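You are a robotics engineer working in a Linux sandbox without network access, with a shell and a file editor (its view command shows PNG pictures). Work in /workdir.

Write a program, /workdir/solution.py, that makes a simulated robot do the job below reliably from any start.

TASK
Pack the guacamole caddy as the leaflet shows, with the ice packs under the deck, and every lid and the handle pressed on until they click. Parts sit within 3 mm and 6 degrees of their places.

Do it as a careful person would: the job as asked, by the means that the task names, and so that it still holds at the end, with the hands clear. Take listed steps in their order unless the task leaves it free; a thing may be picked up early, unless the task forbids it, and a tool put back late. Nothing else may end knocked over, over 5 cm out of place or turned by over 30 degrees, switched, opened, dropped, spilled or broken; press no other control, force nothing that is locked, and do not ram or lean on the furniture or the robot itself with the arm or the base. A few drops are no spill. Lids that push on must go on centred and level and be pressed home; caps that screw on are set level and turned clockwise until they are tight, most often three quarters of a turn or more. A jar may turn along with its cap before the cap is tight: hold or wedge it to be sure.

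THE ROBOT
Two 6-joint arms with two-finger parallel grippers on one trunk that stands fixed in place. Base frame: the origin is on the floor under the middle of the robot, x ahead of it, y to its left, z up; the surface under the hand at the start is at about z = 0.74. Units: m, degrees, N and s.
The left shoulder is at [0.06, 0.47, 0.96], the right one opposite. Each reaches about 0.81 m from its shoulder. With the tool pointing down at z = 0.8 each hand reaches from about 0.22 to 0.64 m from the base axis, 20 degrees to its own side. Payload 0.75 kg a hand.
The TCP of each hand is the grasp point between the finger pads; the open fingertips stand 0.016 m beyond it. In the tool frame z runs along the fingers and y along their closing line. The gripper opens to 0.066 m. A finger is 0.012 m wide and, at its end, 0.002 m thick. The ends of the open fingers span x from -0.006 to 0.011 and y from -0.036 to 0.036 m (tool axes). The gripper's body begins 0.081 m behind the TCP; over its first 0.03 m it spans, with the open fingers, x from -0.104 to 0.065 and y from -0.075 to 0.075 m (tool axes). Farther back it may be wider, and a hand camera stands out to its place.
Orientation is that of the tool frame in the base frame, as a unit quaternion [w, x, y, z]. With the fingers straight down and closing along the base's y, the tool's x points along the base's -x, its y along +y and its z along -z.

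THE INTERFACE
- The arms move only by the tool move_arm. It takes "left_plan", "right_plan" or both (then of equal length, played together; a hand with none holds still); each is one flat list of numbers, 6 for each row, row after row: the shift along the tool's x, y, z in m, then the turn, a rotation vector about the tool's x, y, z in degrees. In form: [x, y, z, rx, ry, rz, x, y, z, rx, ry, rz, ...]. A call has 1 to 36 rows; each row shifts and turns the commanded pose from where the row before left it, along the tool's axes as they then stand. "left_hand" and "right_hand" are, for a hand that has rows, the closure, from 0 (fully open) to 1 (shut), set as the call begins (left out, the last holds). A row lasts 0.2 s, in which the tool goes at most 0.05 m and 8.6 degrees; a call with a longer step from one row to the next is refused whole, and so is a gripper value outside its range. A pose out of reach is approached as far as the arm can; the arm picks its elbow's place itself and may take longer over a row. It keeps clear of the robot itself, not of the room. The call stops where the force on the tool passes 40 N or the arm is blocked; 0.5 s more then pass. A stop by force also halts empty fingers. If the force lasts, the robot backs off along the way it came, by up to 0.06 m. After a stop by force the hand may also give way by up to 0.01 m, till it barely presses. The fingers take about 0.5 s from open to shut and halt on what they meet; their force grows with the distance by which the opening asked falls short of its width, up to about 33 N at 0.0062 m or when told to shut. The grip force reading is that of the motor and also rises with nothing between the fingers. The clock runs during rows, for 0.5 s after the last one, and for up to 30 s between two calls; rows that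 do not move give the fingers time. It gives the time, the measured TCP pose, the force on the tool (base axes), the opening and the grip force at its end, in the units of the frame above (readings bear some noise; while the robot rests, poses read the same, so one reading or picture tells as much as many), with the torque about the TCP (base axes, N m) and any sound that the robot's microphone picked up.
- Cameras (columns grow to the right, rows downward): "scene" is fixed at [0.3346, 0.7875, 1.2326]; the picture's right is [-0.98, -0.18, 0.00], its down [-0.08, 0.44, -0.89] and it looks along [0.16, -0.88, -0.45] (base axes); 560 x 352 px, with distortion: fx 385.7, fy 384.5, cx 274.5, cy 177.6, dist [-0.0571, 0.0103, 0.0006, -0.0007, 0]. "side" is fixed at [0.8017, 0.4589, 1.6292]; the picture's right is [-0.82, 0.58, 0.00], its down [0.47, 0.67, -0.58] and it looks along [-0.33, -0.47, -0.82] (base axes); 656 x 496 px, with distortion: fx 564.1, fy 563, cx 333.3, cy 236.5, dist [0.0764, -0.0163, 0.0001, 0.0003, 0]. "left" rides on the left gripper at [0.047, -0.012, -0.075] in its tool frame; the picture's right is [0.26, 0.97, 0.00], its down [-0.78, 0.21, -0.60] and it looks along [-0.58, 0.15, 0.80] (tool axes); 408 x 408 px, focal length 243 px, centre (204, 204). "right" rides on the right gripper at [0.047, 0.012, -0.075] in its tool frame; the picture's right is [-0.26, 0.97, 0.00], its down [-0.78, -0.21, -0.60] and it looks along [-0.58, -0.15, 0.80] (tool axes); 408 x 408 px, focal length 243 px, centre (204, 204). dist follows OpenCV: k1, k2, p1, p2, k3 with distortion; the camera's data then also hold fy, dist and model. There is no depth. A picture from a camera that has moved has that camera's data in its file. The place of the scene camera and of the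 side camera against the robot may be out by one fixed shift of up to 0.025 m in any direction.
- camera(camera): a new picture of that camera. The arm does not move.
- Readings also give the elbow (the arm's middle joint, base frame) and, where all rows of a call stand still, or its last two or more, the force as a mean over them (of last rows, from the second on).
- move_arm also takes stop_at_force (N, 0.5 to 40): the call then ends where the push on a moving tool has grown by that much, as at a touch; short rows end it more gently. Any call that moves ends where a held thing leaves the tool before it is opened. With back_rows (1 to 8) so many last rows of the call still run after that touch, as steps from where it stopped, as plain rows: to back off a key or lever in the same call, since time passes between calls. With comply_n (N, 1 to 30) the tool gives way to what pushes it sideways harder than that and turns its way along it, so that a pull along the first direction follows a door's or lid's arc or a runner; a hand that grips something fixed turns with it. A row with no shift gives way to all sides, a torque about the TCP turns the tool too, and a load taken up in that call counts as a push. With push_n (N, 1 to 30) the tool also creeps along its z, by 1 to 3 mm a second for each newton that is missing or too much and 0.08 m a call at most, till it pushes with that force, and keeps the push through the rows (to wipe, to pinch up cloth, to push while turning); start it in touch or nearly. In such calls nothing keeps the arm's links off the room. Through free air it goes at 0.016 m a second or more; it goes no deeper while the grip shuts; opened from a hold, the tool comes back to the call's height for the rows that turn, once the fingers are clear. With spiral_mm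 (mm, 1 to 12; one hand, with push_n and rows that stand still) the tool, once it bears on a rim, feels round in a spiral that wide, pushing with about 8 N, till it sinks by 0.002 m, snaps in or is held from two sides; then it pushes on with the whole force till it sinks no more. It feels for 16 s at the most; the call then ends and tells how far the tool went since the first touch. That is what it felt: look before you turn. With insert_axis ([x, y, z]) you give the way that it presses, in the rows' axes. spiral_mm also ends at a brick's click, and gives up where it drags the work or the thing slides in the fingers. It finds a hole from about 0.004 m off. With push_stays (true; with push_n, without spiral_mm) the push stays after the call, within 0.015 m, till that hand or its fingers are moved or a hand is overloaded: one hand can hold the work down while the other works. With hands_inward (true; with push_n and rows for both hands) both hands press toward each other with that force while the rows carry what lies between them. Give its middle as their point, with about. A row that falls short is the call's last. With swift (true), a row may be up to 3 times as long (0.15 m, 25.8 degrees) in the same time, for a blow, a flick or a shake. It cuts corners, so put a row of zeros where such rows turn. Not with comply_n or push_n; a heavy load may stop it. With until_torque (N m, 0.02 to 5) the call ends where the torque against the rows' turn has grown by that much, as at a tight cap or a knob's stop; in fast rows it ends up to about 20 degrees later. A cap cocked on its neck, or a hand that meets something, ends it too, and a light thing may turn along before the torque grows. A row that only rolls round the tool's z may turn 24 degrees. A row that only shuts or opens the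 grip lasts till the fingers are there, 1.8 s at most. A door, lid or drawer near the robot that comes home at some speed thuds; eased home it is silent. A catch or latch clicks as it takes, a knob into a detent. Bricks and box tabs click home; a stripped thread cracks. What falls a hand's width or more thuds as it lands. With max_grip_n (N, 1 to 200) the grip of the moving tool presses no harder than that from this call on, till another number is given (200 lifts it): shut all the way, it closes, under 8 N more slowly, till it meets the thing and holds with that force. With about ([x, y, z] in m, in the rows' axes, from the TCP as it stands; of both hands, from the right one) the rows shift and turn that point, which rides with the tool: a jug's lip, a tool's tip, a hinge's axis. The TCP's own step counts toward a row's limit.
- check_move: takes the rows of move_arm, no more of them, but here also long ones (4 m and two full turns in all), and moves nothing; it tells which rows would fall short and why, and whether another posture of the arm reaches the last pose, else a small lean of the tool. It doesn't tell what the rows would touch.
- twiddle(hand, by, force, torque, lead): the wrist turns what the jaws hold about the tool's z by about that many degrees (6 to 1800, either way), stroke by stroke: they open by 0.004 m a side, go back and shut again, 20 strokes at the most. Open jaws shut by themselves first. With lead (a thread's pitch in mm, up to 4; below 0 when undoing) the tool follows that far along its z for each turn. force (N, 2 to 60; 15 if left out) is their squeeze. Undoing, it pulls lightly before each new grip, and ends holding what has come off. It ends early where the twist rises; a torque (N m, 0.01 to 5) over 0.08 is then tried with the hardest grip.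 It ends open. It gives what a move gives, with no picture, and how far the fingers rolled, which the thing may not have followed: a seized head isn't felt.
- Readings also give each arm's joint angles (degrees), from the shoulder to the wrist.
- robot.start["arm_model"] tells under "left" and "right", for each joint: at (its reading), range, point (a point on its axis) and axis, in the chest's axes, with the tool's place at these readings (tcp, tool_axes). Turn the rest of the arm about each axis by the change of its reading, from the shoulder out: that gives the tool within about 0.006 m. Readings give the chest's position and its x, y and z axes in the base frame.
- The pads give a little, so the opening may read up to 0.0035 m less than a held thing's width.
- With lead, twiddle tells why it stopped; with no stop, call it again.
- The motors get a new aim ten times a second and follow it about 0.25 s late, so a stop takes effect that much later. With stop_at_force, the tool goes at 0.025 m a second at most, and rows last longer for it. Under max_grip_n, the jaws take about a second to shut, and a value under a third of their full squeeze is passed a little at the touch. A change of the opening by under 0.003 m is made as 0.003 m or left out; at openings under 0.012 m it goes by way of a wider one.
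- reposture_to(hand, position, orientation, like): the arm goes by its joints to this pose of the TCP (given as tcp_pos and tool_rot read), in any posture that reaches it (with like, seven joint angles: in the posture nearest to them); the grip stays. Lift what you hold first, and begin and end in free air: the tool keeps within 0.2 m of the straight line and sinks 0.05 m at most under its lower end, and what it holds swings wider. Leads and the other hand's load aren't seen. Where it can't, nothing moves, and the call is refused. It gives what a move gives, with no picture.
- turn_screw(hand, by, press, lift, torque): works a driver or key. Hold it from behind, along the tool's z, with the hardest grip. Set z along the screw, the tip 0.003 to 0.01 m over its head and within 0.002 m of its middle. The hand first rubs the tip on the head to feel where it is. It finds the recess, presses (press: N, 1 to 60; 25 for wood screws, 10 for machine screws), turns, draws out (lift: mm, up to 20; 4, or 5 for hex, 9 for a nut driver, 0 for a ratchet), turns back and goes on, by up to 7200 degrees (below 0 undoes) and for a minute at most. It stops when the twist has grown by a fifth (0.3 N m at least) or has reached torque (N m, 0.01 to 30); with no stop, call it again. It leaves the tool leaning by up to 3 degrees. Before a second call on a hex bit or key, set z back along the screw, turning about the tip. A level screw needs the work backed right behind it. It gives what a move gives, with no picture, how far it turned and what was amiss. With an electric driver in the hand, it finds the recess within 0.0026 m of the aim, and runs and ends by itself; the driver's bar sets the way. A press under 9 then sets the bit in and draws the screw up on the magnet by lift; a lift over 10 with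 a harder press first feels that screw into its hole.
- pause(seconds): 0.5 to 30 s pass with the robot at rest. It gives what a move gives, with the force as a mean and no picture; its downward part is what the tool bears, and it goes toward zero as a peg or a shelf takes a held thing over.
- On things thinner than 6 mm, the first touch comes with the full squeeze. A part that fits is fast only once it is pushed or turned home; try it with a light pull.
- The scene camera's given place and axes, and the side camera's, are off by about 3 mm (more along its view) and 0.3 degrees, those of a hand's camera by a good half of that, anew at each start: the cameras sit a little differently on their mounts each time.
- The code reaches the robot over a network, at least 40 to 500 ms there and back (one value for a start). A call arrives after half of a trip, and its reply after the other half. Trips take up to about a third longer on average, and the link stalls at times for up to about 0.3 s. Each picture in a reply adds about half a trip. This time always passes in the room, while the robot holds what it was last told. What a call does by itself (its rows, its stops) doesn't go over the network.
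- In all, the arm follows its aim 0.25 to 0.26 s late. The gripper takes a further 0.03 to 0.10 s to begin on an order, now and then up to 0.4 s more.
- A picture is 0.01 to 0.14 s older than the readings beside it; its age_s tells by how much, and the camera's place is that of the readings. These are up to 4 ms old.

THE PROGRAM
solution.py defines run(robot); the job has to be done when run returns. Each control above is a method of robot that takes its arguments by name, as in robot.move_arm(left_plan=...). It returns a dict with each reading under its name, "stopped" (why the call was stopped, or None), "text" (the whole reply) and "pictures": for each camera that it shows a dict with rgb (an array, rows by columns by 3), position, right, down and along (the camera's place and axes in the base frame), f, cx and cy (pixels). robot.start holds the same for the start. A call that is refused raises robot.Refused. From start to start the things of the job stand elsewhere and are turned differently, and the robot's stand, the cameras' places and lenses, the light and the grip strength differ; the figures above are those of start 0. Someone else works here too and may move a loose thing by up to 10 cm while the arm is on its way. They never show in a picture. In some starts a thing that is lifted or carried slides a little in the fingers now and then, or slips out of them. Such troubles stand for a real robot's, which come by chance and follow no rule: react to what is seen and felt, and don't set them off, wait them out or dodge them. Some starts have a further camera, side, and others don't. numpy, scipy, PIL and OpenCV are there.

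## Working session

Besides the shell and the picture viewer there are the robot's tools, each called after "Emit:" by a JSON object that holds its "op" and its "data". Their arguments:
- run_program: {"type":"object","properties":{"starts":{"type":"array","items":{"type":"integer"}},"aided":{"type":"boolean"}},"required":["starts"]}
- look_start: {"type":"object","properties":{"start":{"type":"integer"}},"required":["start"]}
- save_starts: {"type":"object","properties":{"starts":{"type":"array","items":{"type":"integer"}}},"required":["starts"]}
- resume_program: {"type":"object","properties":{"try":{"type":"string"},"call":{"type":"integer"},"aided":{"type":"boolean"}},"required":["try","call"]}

Start 0 reads:
t: 0.0
left_tcp_pos: [0.3503, 0.0501, 1.0119]
left_tool_rot: [-0.005, 0.001, 1.0, 0.006]
left_ft_force: [0.1, 0.4, -0.3]
left_torque: [0.0, -0.03, 0.04]
left_gripper_width: 0.0659
left_gripper_force: 0.1
left_joint angles: [55.3, 33.5, 0.0, 49.8, 0.1, 97.5, 55.2]
left_elbow: [0.183, 0.2929, 1.1772]
right_tcp_pos: [0.4275, -0.293, 1.0079]
right_tool_rot: [-0.005, -0.001, 1.0, -0.003]
right_ft_force: [-0.6, 0.3, -1.3]
right_torque: [-0.01, -0.01, -0.01]
right_gripper_width: 0.0659
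right_gripper_force: 0.0
right_joint angles: [25.7, 10.4, 0.0, 86.6, 0.0, 83.7, 25.6]
right_elbow: [0.1612, -0.421, 1.244]
chest position: [0.0001, -0.0001, 0.9601]
chest axes: [[1.0, 0.0, 0.0], [0.0, 1.0, 0.0], [0.0, 0.0, 1.0]]
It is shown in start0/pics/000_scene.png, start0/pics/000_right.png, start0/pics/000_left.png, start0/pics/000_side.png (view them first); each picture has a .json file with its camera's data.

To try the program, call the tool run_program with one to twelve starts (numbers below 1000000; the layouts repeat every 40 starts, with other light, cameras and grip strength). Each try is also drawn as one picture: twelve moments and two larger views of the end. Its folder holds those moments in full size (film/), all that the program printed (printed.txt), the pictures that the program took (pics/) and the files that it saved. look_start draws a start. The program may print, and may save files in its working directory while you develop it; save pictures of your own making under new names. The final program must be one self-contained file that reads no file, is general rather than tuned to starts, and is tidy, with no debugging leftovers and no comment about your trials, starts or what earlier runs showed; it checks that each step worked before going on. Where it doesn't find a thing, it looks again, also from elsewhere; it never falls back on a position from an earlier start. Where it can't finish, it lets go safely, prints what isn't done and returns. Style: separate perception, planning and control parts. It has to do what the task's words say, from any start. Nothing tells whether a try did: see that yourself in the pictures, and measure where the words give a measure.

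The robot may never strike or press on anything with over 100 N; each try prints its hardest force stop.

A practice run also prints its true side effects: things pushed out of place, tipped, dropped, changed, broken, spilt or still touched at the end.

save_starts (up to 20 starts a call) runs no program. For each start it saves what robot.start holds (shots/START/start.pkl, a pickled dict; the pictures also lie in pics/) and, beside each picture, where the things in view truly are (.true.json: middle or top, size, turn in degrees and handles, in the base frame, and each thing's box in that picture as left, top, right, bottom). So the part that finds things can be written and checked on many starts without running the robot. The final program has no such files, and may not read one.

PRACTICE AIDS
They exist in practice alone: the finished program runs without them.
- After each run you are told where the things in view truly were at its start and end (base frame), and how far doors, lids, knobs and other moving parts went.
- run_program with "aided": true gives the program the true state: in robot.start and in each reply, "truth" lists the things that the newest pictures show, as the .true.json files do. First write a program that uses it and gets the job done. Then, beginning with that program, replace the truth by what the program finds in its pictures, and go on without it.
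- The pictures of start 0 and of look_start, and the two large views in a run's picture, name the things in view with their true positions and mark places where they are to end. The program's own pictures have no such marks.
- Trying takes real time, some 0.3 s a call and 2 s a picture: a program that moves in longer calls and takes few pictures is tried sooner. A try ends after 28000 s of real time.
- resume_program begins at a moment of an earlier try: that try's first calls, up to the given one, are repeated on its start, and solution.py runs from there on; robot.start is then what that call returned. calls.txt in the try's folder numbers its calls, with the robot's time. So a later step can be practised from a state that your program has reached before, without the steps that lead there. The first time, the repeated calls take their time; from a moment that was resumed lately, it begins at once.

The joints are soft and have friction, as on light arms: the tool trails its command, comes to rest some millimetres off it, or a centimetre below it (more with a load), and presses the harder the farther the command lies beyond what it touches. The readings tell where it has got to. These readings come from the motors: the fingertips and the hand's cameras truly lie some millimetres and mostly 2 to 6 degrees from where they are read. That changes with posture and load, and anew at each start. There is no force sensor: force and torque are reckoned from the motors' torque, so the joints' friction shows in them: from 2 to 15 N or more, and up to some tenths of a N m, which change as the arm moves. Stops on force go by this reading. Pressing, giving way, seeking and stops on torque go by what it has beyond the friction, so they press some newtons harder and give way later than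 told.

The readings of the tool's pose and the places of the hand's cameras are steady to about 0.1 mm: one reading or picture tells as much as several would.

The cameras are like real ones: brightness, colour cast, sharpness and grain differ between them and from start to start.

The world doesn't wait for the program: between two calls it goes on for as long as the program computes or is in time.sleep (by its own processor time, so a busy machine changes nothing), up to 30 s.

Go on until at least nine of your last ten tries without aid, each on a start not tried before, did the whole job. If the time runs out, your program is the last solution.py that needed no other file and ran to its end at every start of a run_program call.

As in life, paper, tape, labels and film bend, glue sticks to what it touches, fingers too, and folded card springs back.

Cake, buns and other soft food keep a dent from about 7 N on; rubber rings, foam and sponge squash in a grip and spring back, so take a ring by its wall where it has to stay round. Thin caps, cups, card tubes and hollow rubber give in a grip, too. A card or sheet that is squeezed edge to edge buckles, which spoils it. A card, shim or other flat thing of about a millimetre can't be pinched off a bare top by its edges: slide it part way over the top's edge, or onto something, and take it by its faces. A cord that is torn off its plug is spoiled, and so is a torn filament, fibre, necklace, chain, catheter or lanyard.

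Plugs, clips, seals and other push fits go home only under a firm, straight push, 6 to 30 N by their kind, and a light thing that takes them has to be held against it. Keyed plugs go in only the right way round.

```bash
cd /workdir; ls -laR . | head -50; cat start0/pics/*.json; nproc; free -g; python3 -c "import cv2, scipy, numpy; print(cv2.__version__, scipy.__version__, numpy.__version__)"; pip list 2>/dev/null
```

```text
.:
total 16
drwxr-xr-x  4 agent agent 4096 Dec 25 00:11 .
drwxr-xr-x 22 root  root  4096 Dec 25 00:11 ..
drwxr-xr-x  2 agent agent 4096 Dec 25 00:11 pics
drwxr-xr-x  3 agent agent 4096 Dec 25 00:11 start0

./pics:
total 8
drwxr-xr-x 2 agent agent 4096 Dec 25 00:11 .
drwxr-xr-x 4 agent agent 4096 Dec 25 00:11 ..

./start0:
total 12
drwxr-xr-x 3 agent agent 4096 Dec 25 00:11 .
drwxr-xr-x 4 agent agent 4096 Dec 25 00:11 ..
drwxr-xr-x 2 agent agent 4096 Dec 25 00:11 pics

./start0/pics:
total 1324
drwxr-xr-x 2 agent agent   4096 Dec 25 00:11 .
drwxr-xr-x 3 agent agent   4096 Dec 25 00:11 ..
-rw-r--r-- 1 agent agent    196 Jan  1  1970 000_left.json
-rw-r--r-- 1 agent agent 270432 Jan  1  1970 000_left.png
-rw-r--r-- 1 agent agent    199 Jan  1  1970 000_right.json
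-rw-r--r-- 1 agent agent 281586 Jan  1  1970 000_right.png
-rw-r--r-- 1 agent agent    277 Jan  1  1970 000_scene.json
-rw-r--r-- 1 agent agent 300394 Jan  1  1970 000_scene.png
-rw-r--r-- 1 agent agent    274 Jan  1  1970 000_side.json
-rw-r--r-- 1 agent agent 470689 Jan  1  1970 000_side.png
{"position": [0.3047, 0.0369, 1.0887], "right": [-0.2548, 0.9668, 0.0149], "down": [0.7822, 0.197, 0.591], "along": [0.5686, 0.1622, -0.8066], "f": 242.8, "cx": 204.0, "cy": 204.0, "age_s": 0.037}{"position": [0.3811, -0.2809, 1.0841], "right": [0.2544, 0.9671, -0.0065], "down": [0.7822, -0.2018, 0.5894], "along": [0.5688, -0.155, -0.8077], "f": 242.8, "cx": 204.0, "cy": 204.0, "age_s": 0.04}{"position": [0.3346, 0.7875, 1.2326], "right": [-0.983, -0.1836, 0.0], "down": [-0.0819, 0.4387, -0.8949], "along": [0.1643, -0.8797, -0.4463], "f": 385.7, "cx": 274.5, "cy": 177.6, "fy": 384.5, "dist": [-0.0571, 0.0103, 0.0006, -0.0007, 0], "model": "radial", "age_s": 0.067}{"position": [0.8017, 0.4589, 1.6292], "right": [-0.8171, 0.5766, 0.0], "down": [0.47, 0.6661, -0.5791], "along": [-0.3339, -0.4731, -0.8153], "f": 564.1, "cx": 333.3, "cy": 236.5, "fy": 563.0, "dist": [0.0764, -0.0163, 0.0001, 0.0003, 0], "model": "radial", "age_s": 0.088}2
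               total        used        free      shared  buff/cache   available
Mem:               3           0           3           0           0           3
Swap:              0           0           0
4.12.0 1.16.1 2.3.5
```

View /workdir/start0/pics/000_scene.png

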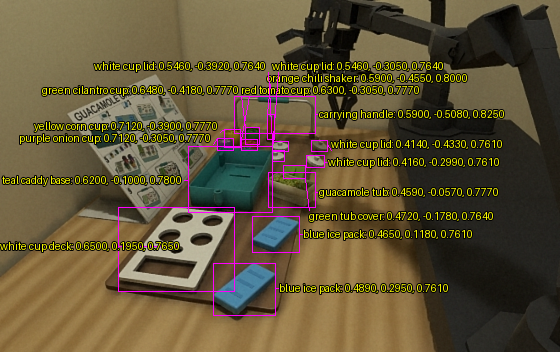

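View /workdir/start0/pics/000_side.png

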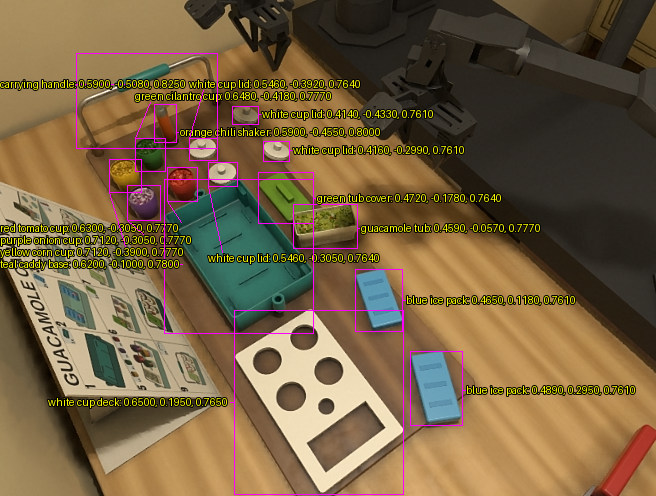

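View /workdir/start0/pics/000_left.png

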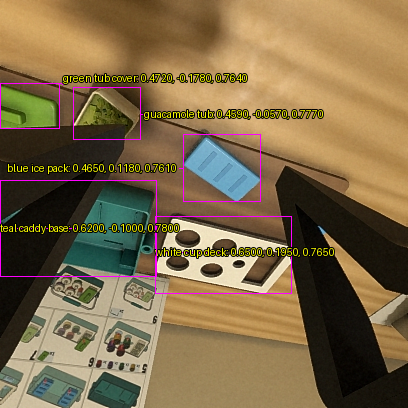

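View /workdir/start0/pics/000_right.png

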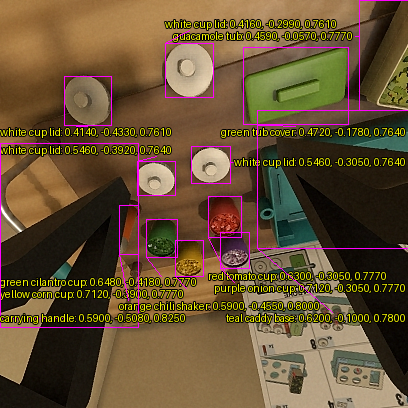

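Emit:
{"op": "save_starts", "data": {"starts": [0,1,2,3,4,5,6,7,8,9,10,11,12,13,14,15,16,17,18,19]}}

```text
shots/0: start.pkl, pics/000_scene.true.json, pics/000_right.true.json, pics/000_left.true.json, pics/000_side.true.json
shots/1: start.pkl, pics/000_scene.true.json, pics/000_right.true.json, pics/000_left.true.json, pics/000_side.true.json
shots/2: start.pkl, pics/000_scene.true.json, pics/000_right.true.json, pics/000_left.true.json, pics/000_side.true.json
shots/3: start.pkl, pics/000_scene.true.json, pics/000_right.true.json, pics/000_left.true.json, pics/000_side.true.json
shots/4: start.pkl, pics/000_scene.true.json, pics/000_right.true.json, pics/000_left.true.json, pics/000_side.true.json
shots/5: start.pkl, pics/000_scene.true.json, pics/000_right.true.json, pics/000_left.true.json, pics/000_side.true.json
shots/6: start.pkl, pics/000_scene.true.json, pics/000_right.true.json, pics/000_left.true.json, pics/000_side.true.json
shots/7: start.pkl, pics/000_scene.true.json, pics/000_right.true.json, pics/000_left.true.json, pics/000_side.true.json
shots/8: start.pkl, pics/000_scene.true.json, pics/000_right.true.json, pics/000_left.true.json, pics/000_side.true.json
shots/9: start.pkl, pics/000_scene.true.json, pics/000_right.true.json, pics/000_left.true.json, pics/000_side.true.json
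shots/10: start.pkl, pics/000_scene.true.json, pics/000_right.true.json, pics/000_left.true.json, pics/000_side.true.json
shots/11: start.pkl, pics/000_scene.true.json, pics/000_right.true.json, pics/000_left.true.json, pics/000_side.true.json
shots/12: start.pkl, pics/000_scene.true.json, pics/000_right.true.json, pics/000_left.true.json, pics/000_side.true.json
shots/13: start.pkl, pics/000_scene.true.json, pics/000_right.true.json, pics/000_left.true.json, pics/000_side.true.json
shots/14: start.pkl, pics/000_scene.true.json, pics/000_right.true.json, pics/000_left.true.json, pics/000_side.true.json
shots/15: start.pkl, pics/000_scene.true.json, pics/000_right.true.json, pics/000_left.true.json, pics/000_side.true.json
shots/16: start.pkl, pics/000_scene.true.json, pics/000_right.true.json, pics/000_left.true.json, pics/000_side.true.json
shots/17: start.pkl, pics/000_scene.true.json, pics/000_right.true.json, pics/000_left.true.json, pics/000_side.true.json
shots/18: start.pkl, pics/000_scene.true.json, pics/000_right.true.json, pics/000_left.true.json, pics/000_side.true.json
shots/19: start.pkl, pics/000_scene.true.json, pics/000_right.true.json, pics/000_left.true.json, pics/000_side.true.json
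```

Emit:
{"op": "look_start", "data": {"start": 1}}

```text
t: 0.0
left_tcp_pos: [0.3499, 0.0578, 1.0228]
left_tool_rot: [-0.004, 0.001, 1.0, 0.005]
left_ft_force: [-0.3, -1.1, 0.1]
left_torque: [0.03, 0.0, -0.01]
left_gripper_width: 0.0659
left_gripper_force: 0.1
left_joint angles: [54.9, 31.9, 0.0, 50.6, 0.1, 98.3, 54.8]
left_elbow: [0.1801, 0.2992, 1.183]
right_tcp_pos: [0.3735, -0.2544, 1.0783]
right_tool_rot: [-0.004, -0.001, 1.0, -0.004]
right_ft_force: [-0.3, -0.7, 0.3]
right_torque: [-0.03, -0.01, -0.01]
right_gripper_width: 0.0659
right_gripper_force: 0.0
right_joint angles: [34.6, 4.7, 0.0, 80.7, -0.1, 95.3, 34.4]
right_elbow: [0.129, -0.4223, 1.2541]
chest position: [0.0001, 0.0001, 0.9601]
chest axes: [[1.0, 0.0, 0.0], [0.0, 1.0, 0.0], [0.0, 0.0, 1.0]]
pictures: runs/002_start1/pics/000_scene.png, runs/002_start1/pics/000_right.png, runs/002_start1/pics/000_left.png, runs/002_start1/pics/000_side.png
```

```bash
cd /workdir; ls -R shots/0 runs; python3 -c "
import json
for c in ['scene','side']:
    d=json.load(open(f'shots/0/pics/000_{c}.true.json'))
    print(type(d))
    for x in (d if isinstance(d,list) else d.items()): print(x)
"; python3 -c "
import pickle
d=pickle.load(open('/workdir/shots/0/start.pkl','rb'))
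for k,v in d.items():
    if k!='pictures': print(k,':',v)
for k,v in d['pictures'].items():
    print(k,{a:(b if a!='rgb' else b.shape) for a,b in v.items()})
"
```

```text
runs:
002_start1

runs/002_start1:
pics

runs/002_start1/pics:
000_left.json
000_left.png
000_right.json
000_right.png
000_scene.json
000_scene.png
000_side.json
000_side.png

shots/0:
pics
start.pkl

shots/0/pics:
000_left.json
000_left.png
000_left.true.json
000_right.json
000_right.png
000_right.true.json
000_scene.json
000_scene.png
000_scene.true.json
000_side.json
000_side.png
000_side.true.json
<class 'dict'>
('time_s', 0.0)
('things', [{'name': 'blue ice pack', 'centre': [0.489, 0.295, 0.761], 'size': [0.055, 0.11, 0.018], 'yaw': -26.0, 'tilt': 0, 'foot_top_z': [0.752, 0.77], 'box': [213, 263, 275, 315]}, {'name': 'blue ice pack', 'centre': [0.465, 0.118, 0.761], 'size': [0.055, 0.11, 0.018], 'yaw': -20.0, 'tilt': 0, 'foot_top_z': [0.752, 0.77], 'box': [252, 216, 299, 252]}, {'name': 'white cup deck', 'centre': [0.65, 0.195, 0.765], 'size': [0.254, 0.152, 0.008], 'yaw': -90.0, 'tilt': 0, 'foot_top_z': [0.761, 0.769], 'box': [118, 207, 234, 291]}, {'name': 'guacamole tub', 'centre': [0.459, -0.057, 0.777], 'size': [0.054, 0.114, 0.05], 'yaw': 67.0, 'tilt': 0, 'foot_top_z': [0.752, 0.802], 'box': [268, 172, 315, 207]}, {'name': 'red tomato cup', 'centre': [0.63, -0.305, 0.777], 'size': [0.05, 0.05, 0.05], 'yaw': -90.0, 'tilt': 0, 'foot_top_z': [0.752, 0.802], 'box': [241, 139, 257, 150]}, {'name': 'purple onion cup', 'centre': [0.712, -0.305, 0.777], 'size': [0.05, 0.05, 0.05], 'yaw': -90.0, 'tilt': 0, 'foot_top_z': [0.752, 0.802], 'box': [217, 138, 233, 150]}, {'name': 'green cilantro cup', 'centre': [0.648, -0.418, 0.777], 'size': [0.05, 0.05, 0.05], 'yaw': 2.0, 'tilt': 0, 'foot_top_z': [0.752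, 0.802], 'box': [245, 127, 259, 144]}, {'name': 'yellow corn cup', 'centre': [0.712, -0.39, 0.777], 'size': [0.05, 0.05, 0.05], 'yaw': -90.0, 'tilt': 0, 'foot_top_z': [0.752, 0.802], 'box': [224, 129, 240, 147]}, {'name': 'orange chili shaker', 'centre': [0.59, -0.455, 0.8], 'size': [0.024, 0.023, 0.096], 'yaw': -90.0, 'tilt': 0, 'foot_top_z': [0.752, 0.848], 'box': [267, 114, 274, 139]}, {'name': 'green tub cover', 'centre': [0.472, -0.178, 0.764], 'size': [0.061, 0.121, 0.024], 'yaw': 0.0, 'tilt': 0, 'foot_top_z': [0.752, 0.776], 'box': [283, 165, 305, 178]}, {'name': 'white cup lid', 'centre': [0.546, -0.305, 0.764], 'size': [0.057, 0.057, 0.024], 'yaw': -90.0, 'tilt': 0, 'foot_top_z': [0.752, 0.776], 'box': [272, 150, 284, 161]}, {'name': 'white cup lid', 'centre': [0.546, -0.392, 0.764], 'size': [0.057, 0.057, 0.024], 'yaw': -90.0, 'tilt': 0, 'foot_top_z': [0.752, 0.776], 'box': [272, 141, 288, 151]}, {'name': 'white cup lid', 'centre': [0.416, -0.299, 0.761], 'size': [0.057, 0.057, 0.024], 'yaw': 38.0, 'tilt': 22, 'foot_top_z': [0.735, 0.787], 'box': [306, 155, 324, 167]}, {'name': 'white cup lid', 'centre': [0.414, -0.433, 0.761], 'size': [0.057, 0.057, 0.024], 'yaw': -99.0, 'tilt': 20, 'foot_top_z': [0.738, 0.784], 'box': [311, 140, 327, 151]}, {'name': 'carrying handle', 'centre': [0.59, -0.508, 0.825], 'size': [0.293, 0.022, 0.146], 'yaw': 0.0, 'tilt': 0, 'foot_top_z': [0.752, 0.898], 'box': [234, 96, 315, 133]}, {'name': 'teal caddy base', 'centre': [0.62, -0.1, 0.78], 'size': [0.301, 0.16, 0.057], 'yaw': -90.0, 'tilt': 0, 'foot_top_z': [0.752, 0.809], 'box': [188, 146, 272, 212]}])
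<class 'dict'>
('time_s', 0.0)
('things', [{'name': 'blue ice pack', 'centre': [0.489, 0.295, 0.761], 'size': [0.055, 0.11, 0.018], 'yaw': -26.0, 'tilt': 0, 'foot_top_z': [0.752, 0.77], 'box': [410, 351, 462, 425]}, {'name': 'blue ice pack', 'centre': [0.465, 0.118, 0.761], 'size': [0.055, 0.11, 0.018], 'yaw': -20.0, 'tilt': 0, 'foot_top_z': [0.752, 0.77], 'box': [355, 269, 402, 331]}, {'name': 'white cup deck', 'centre': [0.65, 0.195, 0.765], 'size': [0.254, 0.152, 0.008], 'yaw': -90.0, 'tilt': 0, 'foot_top_z': [0.761, 0.769], 'box': [234, 310, 403, 494]}, {'name': 'guacamole tub', 'centre': [0.459, -0.057, 0.777], 'size': [0.054, 0.114, 0.05], 'yaw': 67.0, 'tilt': 0, 'foot_top_z': [0.752, 0.802], 'box': [293, 204, 357, 248]}, {'name': 'red tomato cup', 'centre': [0.63, -0.305, 0.777], 'size': [0.05, 0.05, 0.05], 'yaw': -90.0, 'tilt': 0, 'foot_top_z': [0.752, 0.802], 'box': [167, 167, 197, 201]}, {'name': 'purple onion cup', 'centre': [0.712, -0.305, 0.777], 'size': [0.05, 0.05, 0.05], 'yaw': -90.0, 'tilt': 0, 'foot_top_z': [0.752, 0.802], 'box': [127, 185, 160, 220]}, {'name': 'green cilantro cup', 'centre': [0.648, -0.418, 0.777], 'size': [0.05, 0.05, 0.05], 'yaw': 2.0, 'tilt': 0, 'foot_top_z': [0.752, 0.802], 'box': [135, 138, 165, 171]}, {'name': 'yellow corn cup', 'centre': [0.712, -0.39, 0.777], 'size': [0.05, 0.05, 0.05], 'yaw': -90.0, 'tilt': 0, 'foot_top_z': [0.752, 0.802], 'box': [109, 159, 141, 192]}, {'name': 'orange chili shaker', 'centre': [0.59, -0.455, 0.8], 'size': [0.024, 0.023, 0.096], 'yaw': -90.0, 'tilt': 0, 'foot_top_z': [0.752, 0.848], 'box': [154, 104, 176, 142]}, {'name': 'green tub cover', 'centre': [0.472, -0.178, 0.764], 'size': [0.061, 0.121, 0.024], 'yaw': 0.0, 'tilt': 0, 'foot_top_z': [0.752, 0.776], 'box': [258, 172, 313, 223]}, {'name':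 'white cup lid', 'centre': [0.546, -0.305, 0.764], 'size': [0.057, 0.057, 0.024], 'yaw': -90.0, 'tilt': 0, 'foot_top_z': [0.752, 0.776], 'box': [208, 162, 237, 186]}, {'name': 'white cup lid', 'centre': [0.546, -0.392, 0.764], 'size': [0.057, 0.057, 0.024], 'yaw': -90.0, 'tilt': 0, 'foot_top_z': [0.752, 0.776], 'box': [189, 138, 217, 160]}, {'name': 'white cup lid', 'centre': [0.416, -0.299, 0.761], 'size': [0.057, 0.057, 0.024], 'yaw': 38.0, 'tilt': 22, 'foot_top_z': [0.735, 0.787], 'box': [263, 141, 289, 161]}, {'name': 'white cup lid', 'centre': [0.414, -0.433, 0.761], 'size': [0.057, 0.057, 0.024], 'yaw': -99.0, 'tilt': 20, 'foot_top_z': [0.738, 0.784], 'box': [232, 106, 258, 124]}, {'name': 'carrying handle', 'centre': [0.59, -0.508, 0.825], 'size': [0.293, 0.022, 0.146], 'yaw': 0.0, 'tilt': 0, 'foot_top_z': [0.752, 0.898], 'box': [76, 53, 217, 148]}, {'name': 'teal caddy base', 'centre': [0.62, -0.1, 0.78], 'size': [0.301, 0.16, 0.057], 'yaw': -90.0, 'tilt': 0, 'foot_top_z': [0.752, 0.809], 'box': [164, 179, 313, 333]}])
stopped : None
text : t: 0.0
left_tcp_pos: [0.3503, 0.0501, 1.0119]
left_tool_rot: [-0.005, 0.001, 1.0, 0.006]
left_ft_force: [0.1, 0.4, -0.3]
left_torque: [0.0, -0.03, 0.04]
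left_gripper_width: 0.0659
left_gripper_force: 0.1
left_joint angles: [55.3, 33.5, 0.0, 49.8, 0.1, 97.5, 55.2]
left_elbow: [0.183, 0.2929, 1.1772]
right_tcp_pos: [0.4275, -0.293, 1.0079]
right_tool_rot: [-0.005, -0.001, 1.0, -0.003]
right_ft_force: [-0.6, 0.3, -1.3]
right_torque: [-0.01, -0.01, -0.01]
right_gripper_width: 0.0659
right_gripper_force: 0.0
right_joint angles: [25.7, 10.4, 0.0, 86.6, 0.0, 83.7, 25.6]
right_elbow: [0.1612, -0.421, 1.244]
chest position: [0.0001, -0.0001, 0.9601]
chest axes: [[1.0, 0.0, 0.0], [0.0, 1.0, 0.0], [0.0, 0.0, 1.0]]
t : 0.0
left_tcp_pos : [0.3503, 0.0501, 1.0119]
left_tool_rot : [-0.005, 0.001, 1.0, 0.006]
left_ft_force : [0.1, 0.4, -0.3]
left_torque : [0.0, -0.03, 0.04]
left_gripper_width : 0.0659
left_gripper_force : 0.1
left_joint angles : [55.3, 33.5, 0.0, 49.8, 0.1, 97.5, 55.2]
left_elbow : [0.183, 0.2929, 1.1772]
right_tcp_pos : [0.4275, -0.293, 1.0079]
right_tool_rot : [-0.005, -0.001, 1.0, -0.003]
right_ft_force : [-0.6, 0.3, -1.3]
right_torque : [-0.01, -0.01, -0.01]
right_gripper_width : 0.0659
right_gripper_force : 0.0
right_joint angles : [25.7, 10.4, 0.0, 86.6, 0.0, 83.7, 25.6]
right_elbow : [0.1612, -0.421, 1.244]
chest position : [0.0001, -0.0001, 0.9601]
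chest axes : [[1.0, 0.0, 0.0], [0.0, 1.0, 0.0], [0.0, 0.0, 1.0]]
arm_model : {'left': {'at': [55.29, 33.54, 0.0, 49.85, 0.14, 97.52, 55.18], 'range': [[-175.0, 175.0], [-104.0, 70.0], [0.0, 0.0], [2.0, 178.0], [-175.0, 175.0], [-105.0, 126.0], [-175.0, 175.0]], 'point': [[0.06, 0.47, -0.048], [0.06, 0.47, 0.0], [0.06, 0.47, 0.0], [0.1826, 0.2929, 0.2172], [0.2958, 0.1296, 0.2402], [0.3523, 0.048, 0.2517], [0.3512, 0.0492, 0.147]], 'axis': [[0.0, 0.0, -1.0], [0.822, 0.5694, 0.0], [0.0, 0.0, 0.0], [0.822, 0.5694, 0.0], [-0.5657, 0.8166, -0.1152], [0.8222, 0.5692, -0.0024], [0.011, -0.0117, 0.9999]], 'slides': [False, False, False, False, False, False, False], 'tcp': [0.3502, 0.0503, 0.052], 'tool_axes': [[-0.9999, 0.0013, 0.0102], [0.0014, 0.9999, 0.0117], [-0.0102, 0.0117, -0.9999]]}, 'right': {'at': [25.72, 10.38, 0.0, 86.63, 0.02, 83.67, 25.6], 'range': [[-175.0, 175.0], [-104.0, 70.0], [0.0, 0.0], [2.0, 178.0], [-175.0, 175.0], [-105.0, 126.0], [-175.0, 175.0]], 'point': [[0.06, -0.47, -0.0481], [0.06, -0.47, 0.0], [0.06, -0.47, 0.0], [0.1615, -0.4211, 0.2844], [0.3403, -0.335, 0.26], [0.4297, -0.2919, 0.2478], [0.4286, -0.2924, 0.143]], 'axis': [[0.0, 0.0, 1.0], [-0.434, 0.9009, 0.0], [0.0, 0.0, 0.0], [-0.434, 0.9009, 0.0], [0.8942, 0.4308, -0.122], [-0.434, 0.9009, 0.0003], [-0.0108, -0.0049, -0.9999]], 'slides': [False, False, False, False, False, False, False], 'tcp': [0.4276, -0.2929, 0.048], 'tool_axes': [[-0.9999, -0.0013, 0.01], [-0.0014, 1.0, -0.0049], [-0.01, -0.0049, -0.9999]]}}
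scene {'position': array([0.3346, 0.7875, 1.2326]), 'right': array([-0.983 , -0.1836,  0.    ]), 'down': array([-0.0819,  0.4387, -0.8949]), 'along': array([ 0.1643, -0.8797, -0.4463]), 'f': 385.7, 'cx': 274.5, 'cy': 177.6, 'fy': 384.5, 'dist': array([-0.0571,  0.0103,  0.0006, -0.0007,  0.    ]), 'model': 'radial', 'age_s': 0.067, 'rgb': (352, 560, 3)}
right {'position': array([ 0.3811, -0.2809,  1.0841]), 'right': array([ 0.2544,  0.9671, -0.0065]), 'down': array([ 0.7822, -0.2018,  0.5894]), 'along': array([ 0.5688, -0.155 , -0.8077]), 'f': 242.8, 'cx': 204.0, 'cy': 204.0, 'age_s': 0.04, 'rgb': (408, 408, 3)}
left {'position': array([0.3047, 0.0369, 1.0887]), 'right': array([-0.2548,  0.9668,  0.0149]), 'down': array([0.7822, 0.197 , 0.591 ]), 'along': array([ 0.5686,  0.1622, -0.8066]), 'f': 242.8, 'cx': 204.0, 'cy': 204.0, 'age_s': 0.037, 'rgb': (408, 408, 3)}
side {'position': array([0.8017, 0.4589, 1.6292]), 'right': array([-0.8171,  0.5766,  0.    ]), 'down': array([ 0.47  ,  0.6661, -0.5791]), 'along': array([-0.3339, -0.4731, -0.8153]), 'f': 564.1, 'cx': 333.3, 'cy': 236.5, 'fy': 563.0, 'dist': array([ 0.0764, -0.0163,  0.0001,  0.0003,  0.    ]), 'model': 'radial', 'age_s': 0.088, 'rgb': (496, 656, 3)}
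```

Emit:
{"op": "save_starts", "data": {"starts": [20,21,22,23,24,25,26,27,28,29,30,31,32,33,34,35,36,37,38,39]}}

```text
shots/20: start.pkl, pics/000_scene.true.json, pics/000_right.true.json, pics/000_left.true.json, pics/000_side.true.json
shots/21: start.pkl, pics/000_scene.true.json, pics/000_right.true.json, pics/000_left.true.json, pics/000_side.true.json
shots/22: start.pkl, pics/000_scene.true.json, pics/000_right.true.json, pics/000_left.true.json, pics/000_side.true.json
shots/23: start.pkl, pics/000_scene.true.json, pics/000_right.true.json, pics/000_left.true.json, pics/000_side.true.json
shots/24: start.pkl, pics/000_scene.true.json, pics/000_right.true.json, pics/000_left.true.json, pics/000_side.true.json
shots/25: start.pkl, pics/000_scene.true.json, pics/000_right.true.json, pics/000_left.true.json, pics/000_side.true.json
shots/26: start.pkl, pics/000_scene.true.json, pics/000_right.true.json, pics/000_left.true.json, pics/000_side.true.json
shots/27: start.pkl, pics/000_scene.true.json, pics/000_right.true.json, pics/000_left.true.json, pics/000_side.true.json
shots/28: start.pkl, pics/000_scene.true.json, pics/000_right.true.json, pics/000_left.true.json, pics/000_side.true.json
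shots/29: start.pkl, pics/000_scene.true.json, pics/000_right.true.json, pics/000_left.true.json, pics/000_side.true.json
shots/30: start.pkl, pics/000_scene.true.json, pics/000_right.true.json, pics/000_left.true.json, pics/000_side.true.json
shots/31: start.pkl, pics/000_scene.true.json, pics/000_right.true.json, pics/000_left.true.json, pics/000_side.true.json
shots/32: start.pkl, pics/000_scene.true.json, pics/000_right.true.json, pics/000_left.true.json, pics/000_side.true.json
shots/33: start.pkl, pics/000_scene.true.json, pics/000_right.true.json, pics/000_left.true.json, pics/000_side.true.json
shots/34: start.pkl, pics/000_scene.true.json, pics/000_right.true.json, pics/000_left.true.json, pics/000_side.true.json
shots/35: start.pkl, pics/000_scene.true.json, pics/000_right.true.json, pics/000_left.true.json, pics/000_side.true.json
shots/36: start.pkl, pics/000_scene.true.json, pics/000_right.true.json, pics/000_left.true.json, pics/000_side.true.json
shots/37: start.pkl, pics/000_scene.true.json, pics/000_right.true.json, pics/000_left.true.json, pics/000_side.true.json
shots/38: start.pkl, pics/000_scene.true.json, pics/000_right.true.json, pics/000_left.true.json, pics/000_side.true.json
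shots/39: start.pkl, pics/000_scene.true.json, pics/000_right.true.json, pics/000_left.true.json, pics/000_side.true.json
```

```bash
cd /workdir; mkdir -p tools view; cat > tools/truth.py <<'E'
import json,glob,pickle
def things(s):
    out={}
    for f in sorted(glob.glob(f'/workdir/shots/{s}/pics/*.true.json')):
        for t in json.load(open(f))['things']:
            out[(t['name'],tuple(t['centre']))]=t
    return list(out.values())
def start(s): return pickle.load(open(f'/workdir/shots/{s}/start.pkl','rb'))
E
cd tools; python3 -c "
from truth import *
import collections
by=collections.defaultdict(list)
for s in range(40):
    T=things(s); d=start(s)
    print(s,len(T),list(d['pictures']),d['pictures']['scene']['position'], d['pictures'].get('side',{}).get('position'), d['left_tcp_pos'],d['right_tcp_pos'])
    for t in T: by[t['name']].append((s,t['centre'],t['yaw'],t['tilt'],t['size'],t['foot_top_z']))
import numpy as np
for n,v in by.items():
    c=np.array([x[1] for x in v]); print(n,len(v),c.min(0),c.max(0),set(tuple(x[4]) for x in v), sorted(set(x[3] for x in v)))
"
```

```text
0 16 ['scene', 'right', 'left', 'side'] [0.3346 0.7875 1.2326] [0.8017 0.4589 1.6292] [0.3503, 0.0501, 1.0119] [0.4275, -0.293, 1.0079]
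1 16 ['scene', 'right', 'left', 'side'] [0.0758 1.0007 1.4202] [0.7555 0.6162 1.4473] [0.3499, 0.0578, 1.0228] [0.3735, -0.2544, 1.0783]
2 16 ['scene', 'right', 'left', 'side'] [0.1202 1.1445 1.2303] [0.0291 0.5979 1.9608] [0.3414, 0.0947, 1.0346] [0.4224, -0.3217, 0.9991]
3 16 ['scene', 'right', 'left', 'side'] [0.1829 0.8967 1.0767] [0.6152 0.5813 1.6867] [0.3455, 0.0766, 1.0362] [0.3981, -0.2161, 0.9943]
4 16 ['scene', 'right', 'left', 'side'] [0.1751 0.7593 1.258 ] [0.83   0.435  1.6397] [0.3461, 0.0749, 0.9735] [0.3066, -0.1776, 1.0832]
5 16 ['scene', 'right', 'left', 'side'] [0.3119 0.834  1.2898] [0.7154 0.9125 1.7911] [0.2817, 0.0668, 1.0447] [0.2967, -0.1927, 1.1039]
6 16 ['scene', 'right', 'left', 'side'] [0.3129 0.7694 1.3123] [0.8192 0.499  1.5986] [0.3496, 0.0576, 1.0294] [0.3614, -0.2096, 0.9967]
7 16 ['scene', 'right', 'left', 'side'] [0.1402 0.7088 1.249 ] [-0.2645  0.8096  2.1382] [0.3461, 0.077, 1.0228] [0.431, -0.3055, 1.0387]
8 16 ['scene', 'right', 'left', 'side'] [-0.1202  1.4027  1.5508] [0.3102 0.6396 1.5441] [0.2805, 0.0741, 1.0474] [0.3373, -0.2478, 1.0355]
9 16 ['scene', 'right', 'left', 'side'] [0.1293 1.0941 1.341 ] [0.8411 0.6394 1.4208] [0.3503, 0.0526, 1.0003] [0.3561, -0.2197, 1.0705]
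10 16 ['scene', 'right', 'left', 'side'] [0.1515 0.7704 1.1295] [0.0243 0.9855 2.1597] [0.2895, 0.0211, 1.0381] [0.4216, -0.3441, 1.0342]
11 15 ['scene', 'right', 'left', 'side'] [0.1103 1.0699 1.3303] [ 0.0106 -0.6132  1.5693] [0.3486, 0.0629, 1.0194] [0.3354, -0.2497, 1.0929]
12 16 ['scene', 'right', 'left', 'side'] [0.2485 0.7862 1.1254] [0.8225 0.5683 1.4758] [0.2882, 0.0316, 1.0448] [0.3628, -0.2618, 1.0956]
13 16 ['scene', 'right', 'left', 'side'] [0.1179 0.7786 1.2082] [0.6462 0.5309 1.6403] [0.3517, 0.0426, 1.022] [0.38, -0.2842, 1.0837]
14 16 ['scene', 'right', 'left', 'side'] [0.2377 0.7843 1.1216] [0.6413 0.5823 1.5444] [0.3498, 0.0531, 0.9734] [0.3416, -0.289, 0.9971]
15 16 ['scene', 'right', 'left', 'side'] [0.0318 0.7329 1.1348] [0.1601 0.3814 1.7004] [0.2843, 0.0569, 1.0455] [0.3793, -0.2837, 1.0033]
16 15 ['scene', 'right', 'left', 'side'] [0.1457 0.6686 1.2719] [0.0616 0.4951 1.9742] [0.2898, -0.0001, 1.0474] [0.391, -0.3776, 1.0836]
17 16 ['scene', 'right', 'left', 'side'] [0.1111 0.7612 1.1269] [0.8674 1.0878 2.1049] [0.3473, 0.0686, 1.0061] [0.3161, -0.274, 1.0839]
18 16 ['scene', 'right', 'left', 'side'] [0.295  0.7484 1.1859] [0.5936 0.6971 1.9163] [0.353, 0.0295, 0.9966] [0.39, -0.448, 1.014]
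19 16 ['scene', 'right', 'left', 'side'] [-0.0201  1.0336  1.3569] [-0.0935  0.8395  2.2365] [0.3404, 0.0974, 0.9738] [0.3069, -0.1771, 1.0884]
20 16 ['scene', 'right', 'left', 'side'] [0.2296 0.7397 1.2078] [-0.0793  0.5313  1.8822] [0.3506, 0.0499, 0.9725] [0.4445, -0.2999, 1.0025]
21 16 ['scene', 'right', 'left', 'side'] [0.1336 0.7723 1.153 ] [0.3071 0.5101 1.6554] [0.338, 0.1041, 0.9971] [0.417, -0.3082, 1.035]
22 16 ['scene', 'right', 'left', 'side'] [0.2868 0.8115 1.2132] [0.8382 0.3969 1.6606] [0.349, 0.0618, 1.023] [0.4097, -0.2891, 1.0191]
23 16 ['scene', 'right', 'left', 'side'] [0.1669 0.7034 1.098 ] [0.7217 0.4762 1.5712] [0.3482, 0.0663, 1.0131] [0.3733, -0.3507, 1.0253]
24 16 ['scene', 'right', 'left', 'side'] [0.2608 0.8342 1.0947] [0.7546 0.7027 1.4016] [0.3496, 0.0549, 0.9728] [0.452, -0.3298, 1.0073]
25 16 ['scene', 'right', 'left', 'side'] [0.3097 0.8166 1.1827] [0.816  0.6214 1.4862] [0.3509, 0.0462, 0.9731] [0.35, -0.2297, 1.0674]
26 16 ['scene', 'right', 'left', 'side'] [0.1779 1.0685 1.3447] [0.8553 0.4058 1.6117] [0.2888, 0.0305, 1.0558] [0.3557, -0.2203, 1.0264]
27 16 ['scene', 'right', 'left', 'side'] [0.1569 0.7451 1.2194] [0.8134 1.0376 2.1569] [0.3467, 0.07, 0.9967] [0.4153, -0.3241, 1.0298]
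28 16 ['scene', 'right', 'left', 'side'] [0.3225 0.8138 1.2026] [0.3997 1.2788 1.947 ] [0.3455, 0.0771, 1.011] [0.3387, -0.2453, 1.1052]
29 16 ['scene', 'right', 'left', 'side'] [0.348  0.8257 1.1584] [-0.053   0.7758  2.2931] [0.2886, 0.0322, 1.0428] [0.4236, -0.2994, 1.0174]
30 16 ['scene', 'right', 'left', 'side'] [0.1163 0.7442 1.0893] [-0.2621  0.6094  2.2832] [0.3536, 0.0105, 0.9724] [0.3754, -0.3246, 1.0147]
31 16 ['scene', 'right', 'left', 'side'] [0.2933 0.729  1.3094] [0.8466 0.3391 1.6607] [0.3466, 0.0728, 1.0235] [0.3279, -0.2594, 1.1055]
32 16 ['scene', 'right', 'left', 'side'] [-0.1628  0.473   1.2168] [0.7644 0.8004 1.7388] [0.2891, 0.0227, 1.0495] [0.3579, -0.306, 1.0526]
33 16 ['scene', 'right', 'left', 'side'] [0.1838 0.8125 1.1214] [0.6749 0.6769 1.9665] [0.3395, 0.1015, 1.0136] [0.3601, -0.213, 1.0209]
34 16 ['scene', 'right', 'left', 'side'] [0.0863 0.7136 1.1847] [0.5317 0.5166 1.6349] [0.3467, 0.0697, 0.9738] [0.2987, -0.1908, 1.0945]
35 16 ['scene', 'right', 'left', 'side'] [0.2462 1.1304 1.2165] [0.275  0.5839 1.5394] [0.2879, 0.036, 1.0448] [0.3962, -0.3132, 1.0613]
36 16 ['scene', 'right', 'left', 'side'] [-0.0776  1.4821  1.3176] [0.8564 0.3607 1.6831] [0.3499, 0.055, 0.9734] [0.3703, -0.2735, 1.0752]
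37 16 ['scene', 'right', 'left', 'side'] [0.0941 0.7333 1.1247] [-0.2797  0.5832  1.7098] [0.3416, 0.093, 1.0086] [0.3905, -0.2817, 1.0266]
38 16 ['scene', 'right', 'left', 'side'] [0.053  0.7231 1.1906] [ 0.0293 -0.5618  1.6064] [0.3408, 0.0968, 1.0228] [0.3308, -0.2563, 1.0686]
39 16 ['scene', 'right', 'left', 'side'] [0.1762 0.7451 1.1885] [-0.0038  0.8208  2.2589] [0.2826, 0.0644, 1.051] [0.3562, -0.22, 1.0763]
blue ice pack 80 [0.372 0.04  0.749] [0.519 0.405 0.761] {(0.055, 0.11, 0.018)} [0, 6, 7, 8, 10, 11, 12, 13, 16]
white cup deck 40 [0.65  0.095 0.765] [0.7   0.245 0.765] {(0.254, 0.152, 0.008)} [0]
guacamole tub 40 [ 0.359 -0.122  0.767] [0.511 0.119 0.777] {(0.054, 0.114, 0.05)} [0, 11, 12, 14, 16, 83]
red tomato cup 40 [ 0.614 -0.405  0.777] [ 0.68  -0.255  0.777] {(0.05, 0.05, 0.05)} [0]
purple onion cup 40 [ 0.705 -0.405  0.777] [ 0.772 -0.255  0.777] {(0.05, 0.05, 0.05)} [0]
green cilantro cup 40 [ 0.62  -0.49   0.777] [ 0.68  -0.34   0.777] {(0.05, 0.05, 0.05)} [0]
yellow corn cup 40 [ 0.696 -0.49   0.777] [ 0.748 -0.34   0.777] {(0.05, 0.05, 0.05)} [0]
orange chili shaker 40 [ 0.59  -0.555  0.8  ] [ 0.64  -0.405  0.8  ] {(0.024, 0.023, 0.096)} [0]
green tub cover 40 [ 0.412 -0.286  0.761] [ 0.478 -0.059  0.764] {(0.061, 0.121, 0.024)} [0, 9, 10, 12, 14, 15]
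white cup lid 160 [ 0.413 -0.492  0.76 ] [ 0.596 -0.209  0.764] {(0.057, 0.057, 0.024)} [0, 19, 20, 21, 22, 23, 24, 25, 26]
carrying handle 40 [ 0.59  -0.608  0.825] [ 0.64  -0.458  0.825] {(0.293, 0.022, 0.146)} [0]
teal caddy base 7 [ 0.62 -0.1   0.78] [ 0.62 -0.1   0.78] {(0.301, 0.16, 0.057)} [0]
long walnut board 31 [ 0.59  -0.2    0.758] [ 0.59  -0.05   0.758] {(0.86, 0.33, 0.036)} [0]
```

```bash
cd /workdir; python3 -c "
import cv2,numpy as np
ims=[cv2.imread(f'shots/{s}/pics/000_scene.png') for s in range(12)]
print([i.shape for i in ims])
ims=[cv2.resize(i,(560,352)) for i in ims]
cv2.imwrite('view/a.png',np.vstack([np.hstack(ims[i:i+3]) for i in range(0,12,3)]))
i=cv2.imread('shots/0/pics/000_side.png'); cv2.imwrite('view/b.png',cv2.resize(i,None,fx=2.4,fy=2.4,interpolation=cv2.INTER_CUBIC))
"
```

```text
[(352, 560, 3), (352, 560, 3), (352, 560, 3), (352, 560, 3), (352, 560, 3), (352, 560, 3), (352, 560, 3), (352, 560, 3), (352, 560, 3), (352, 560, 3), (352, 560, 3), (352, 560, 3)]
```

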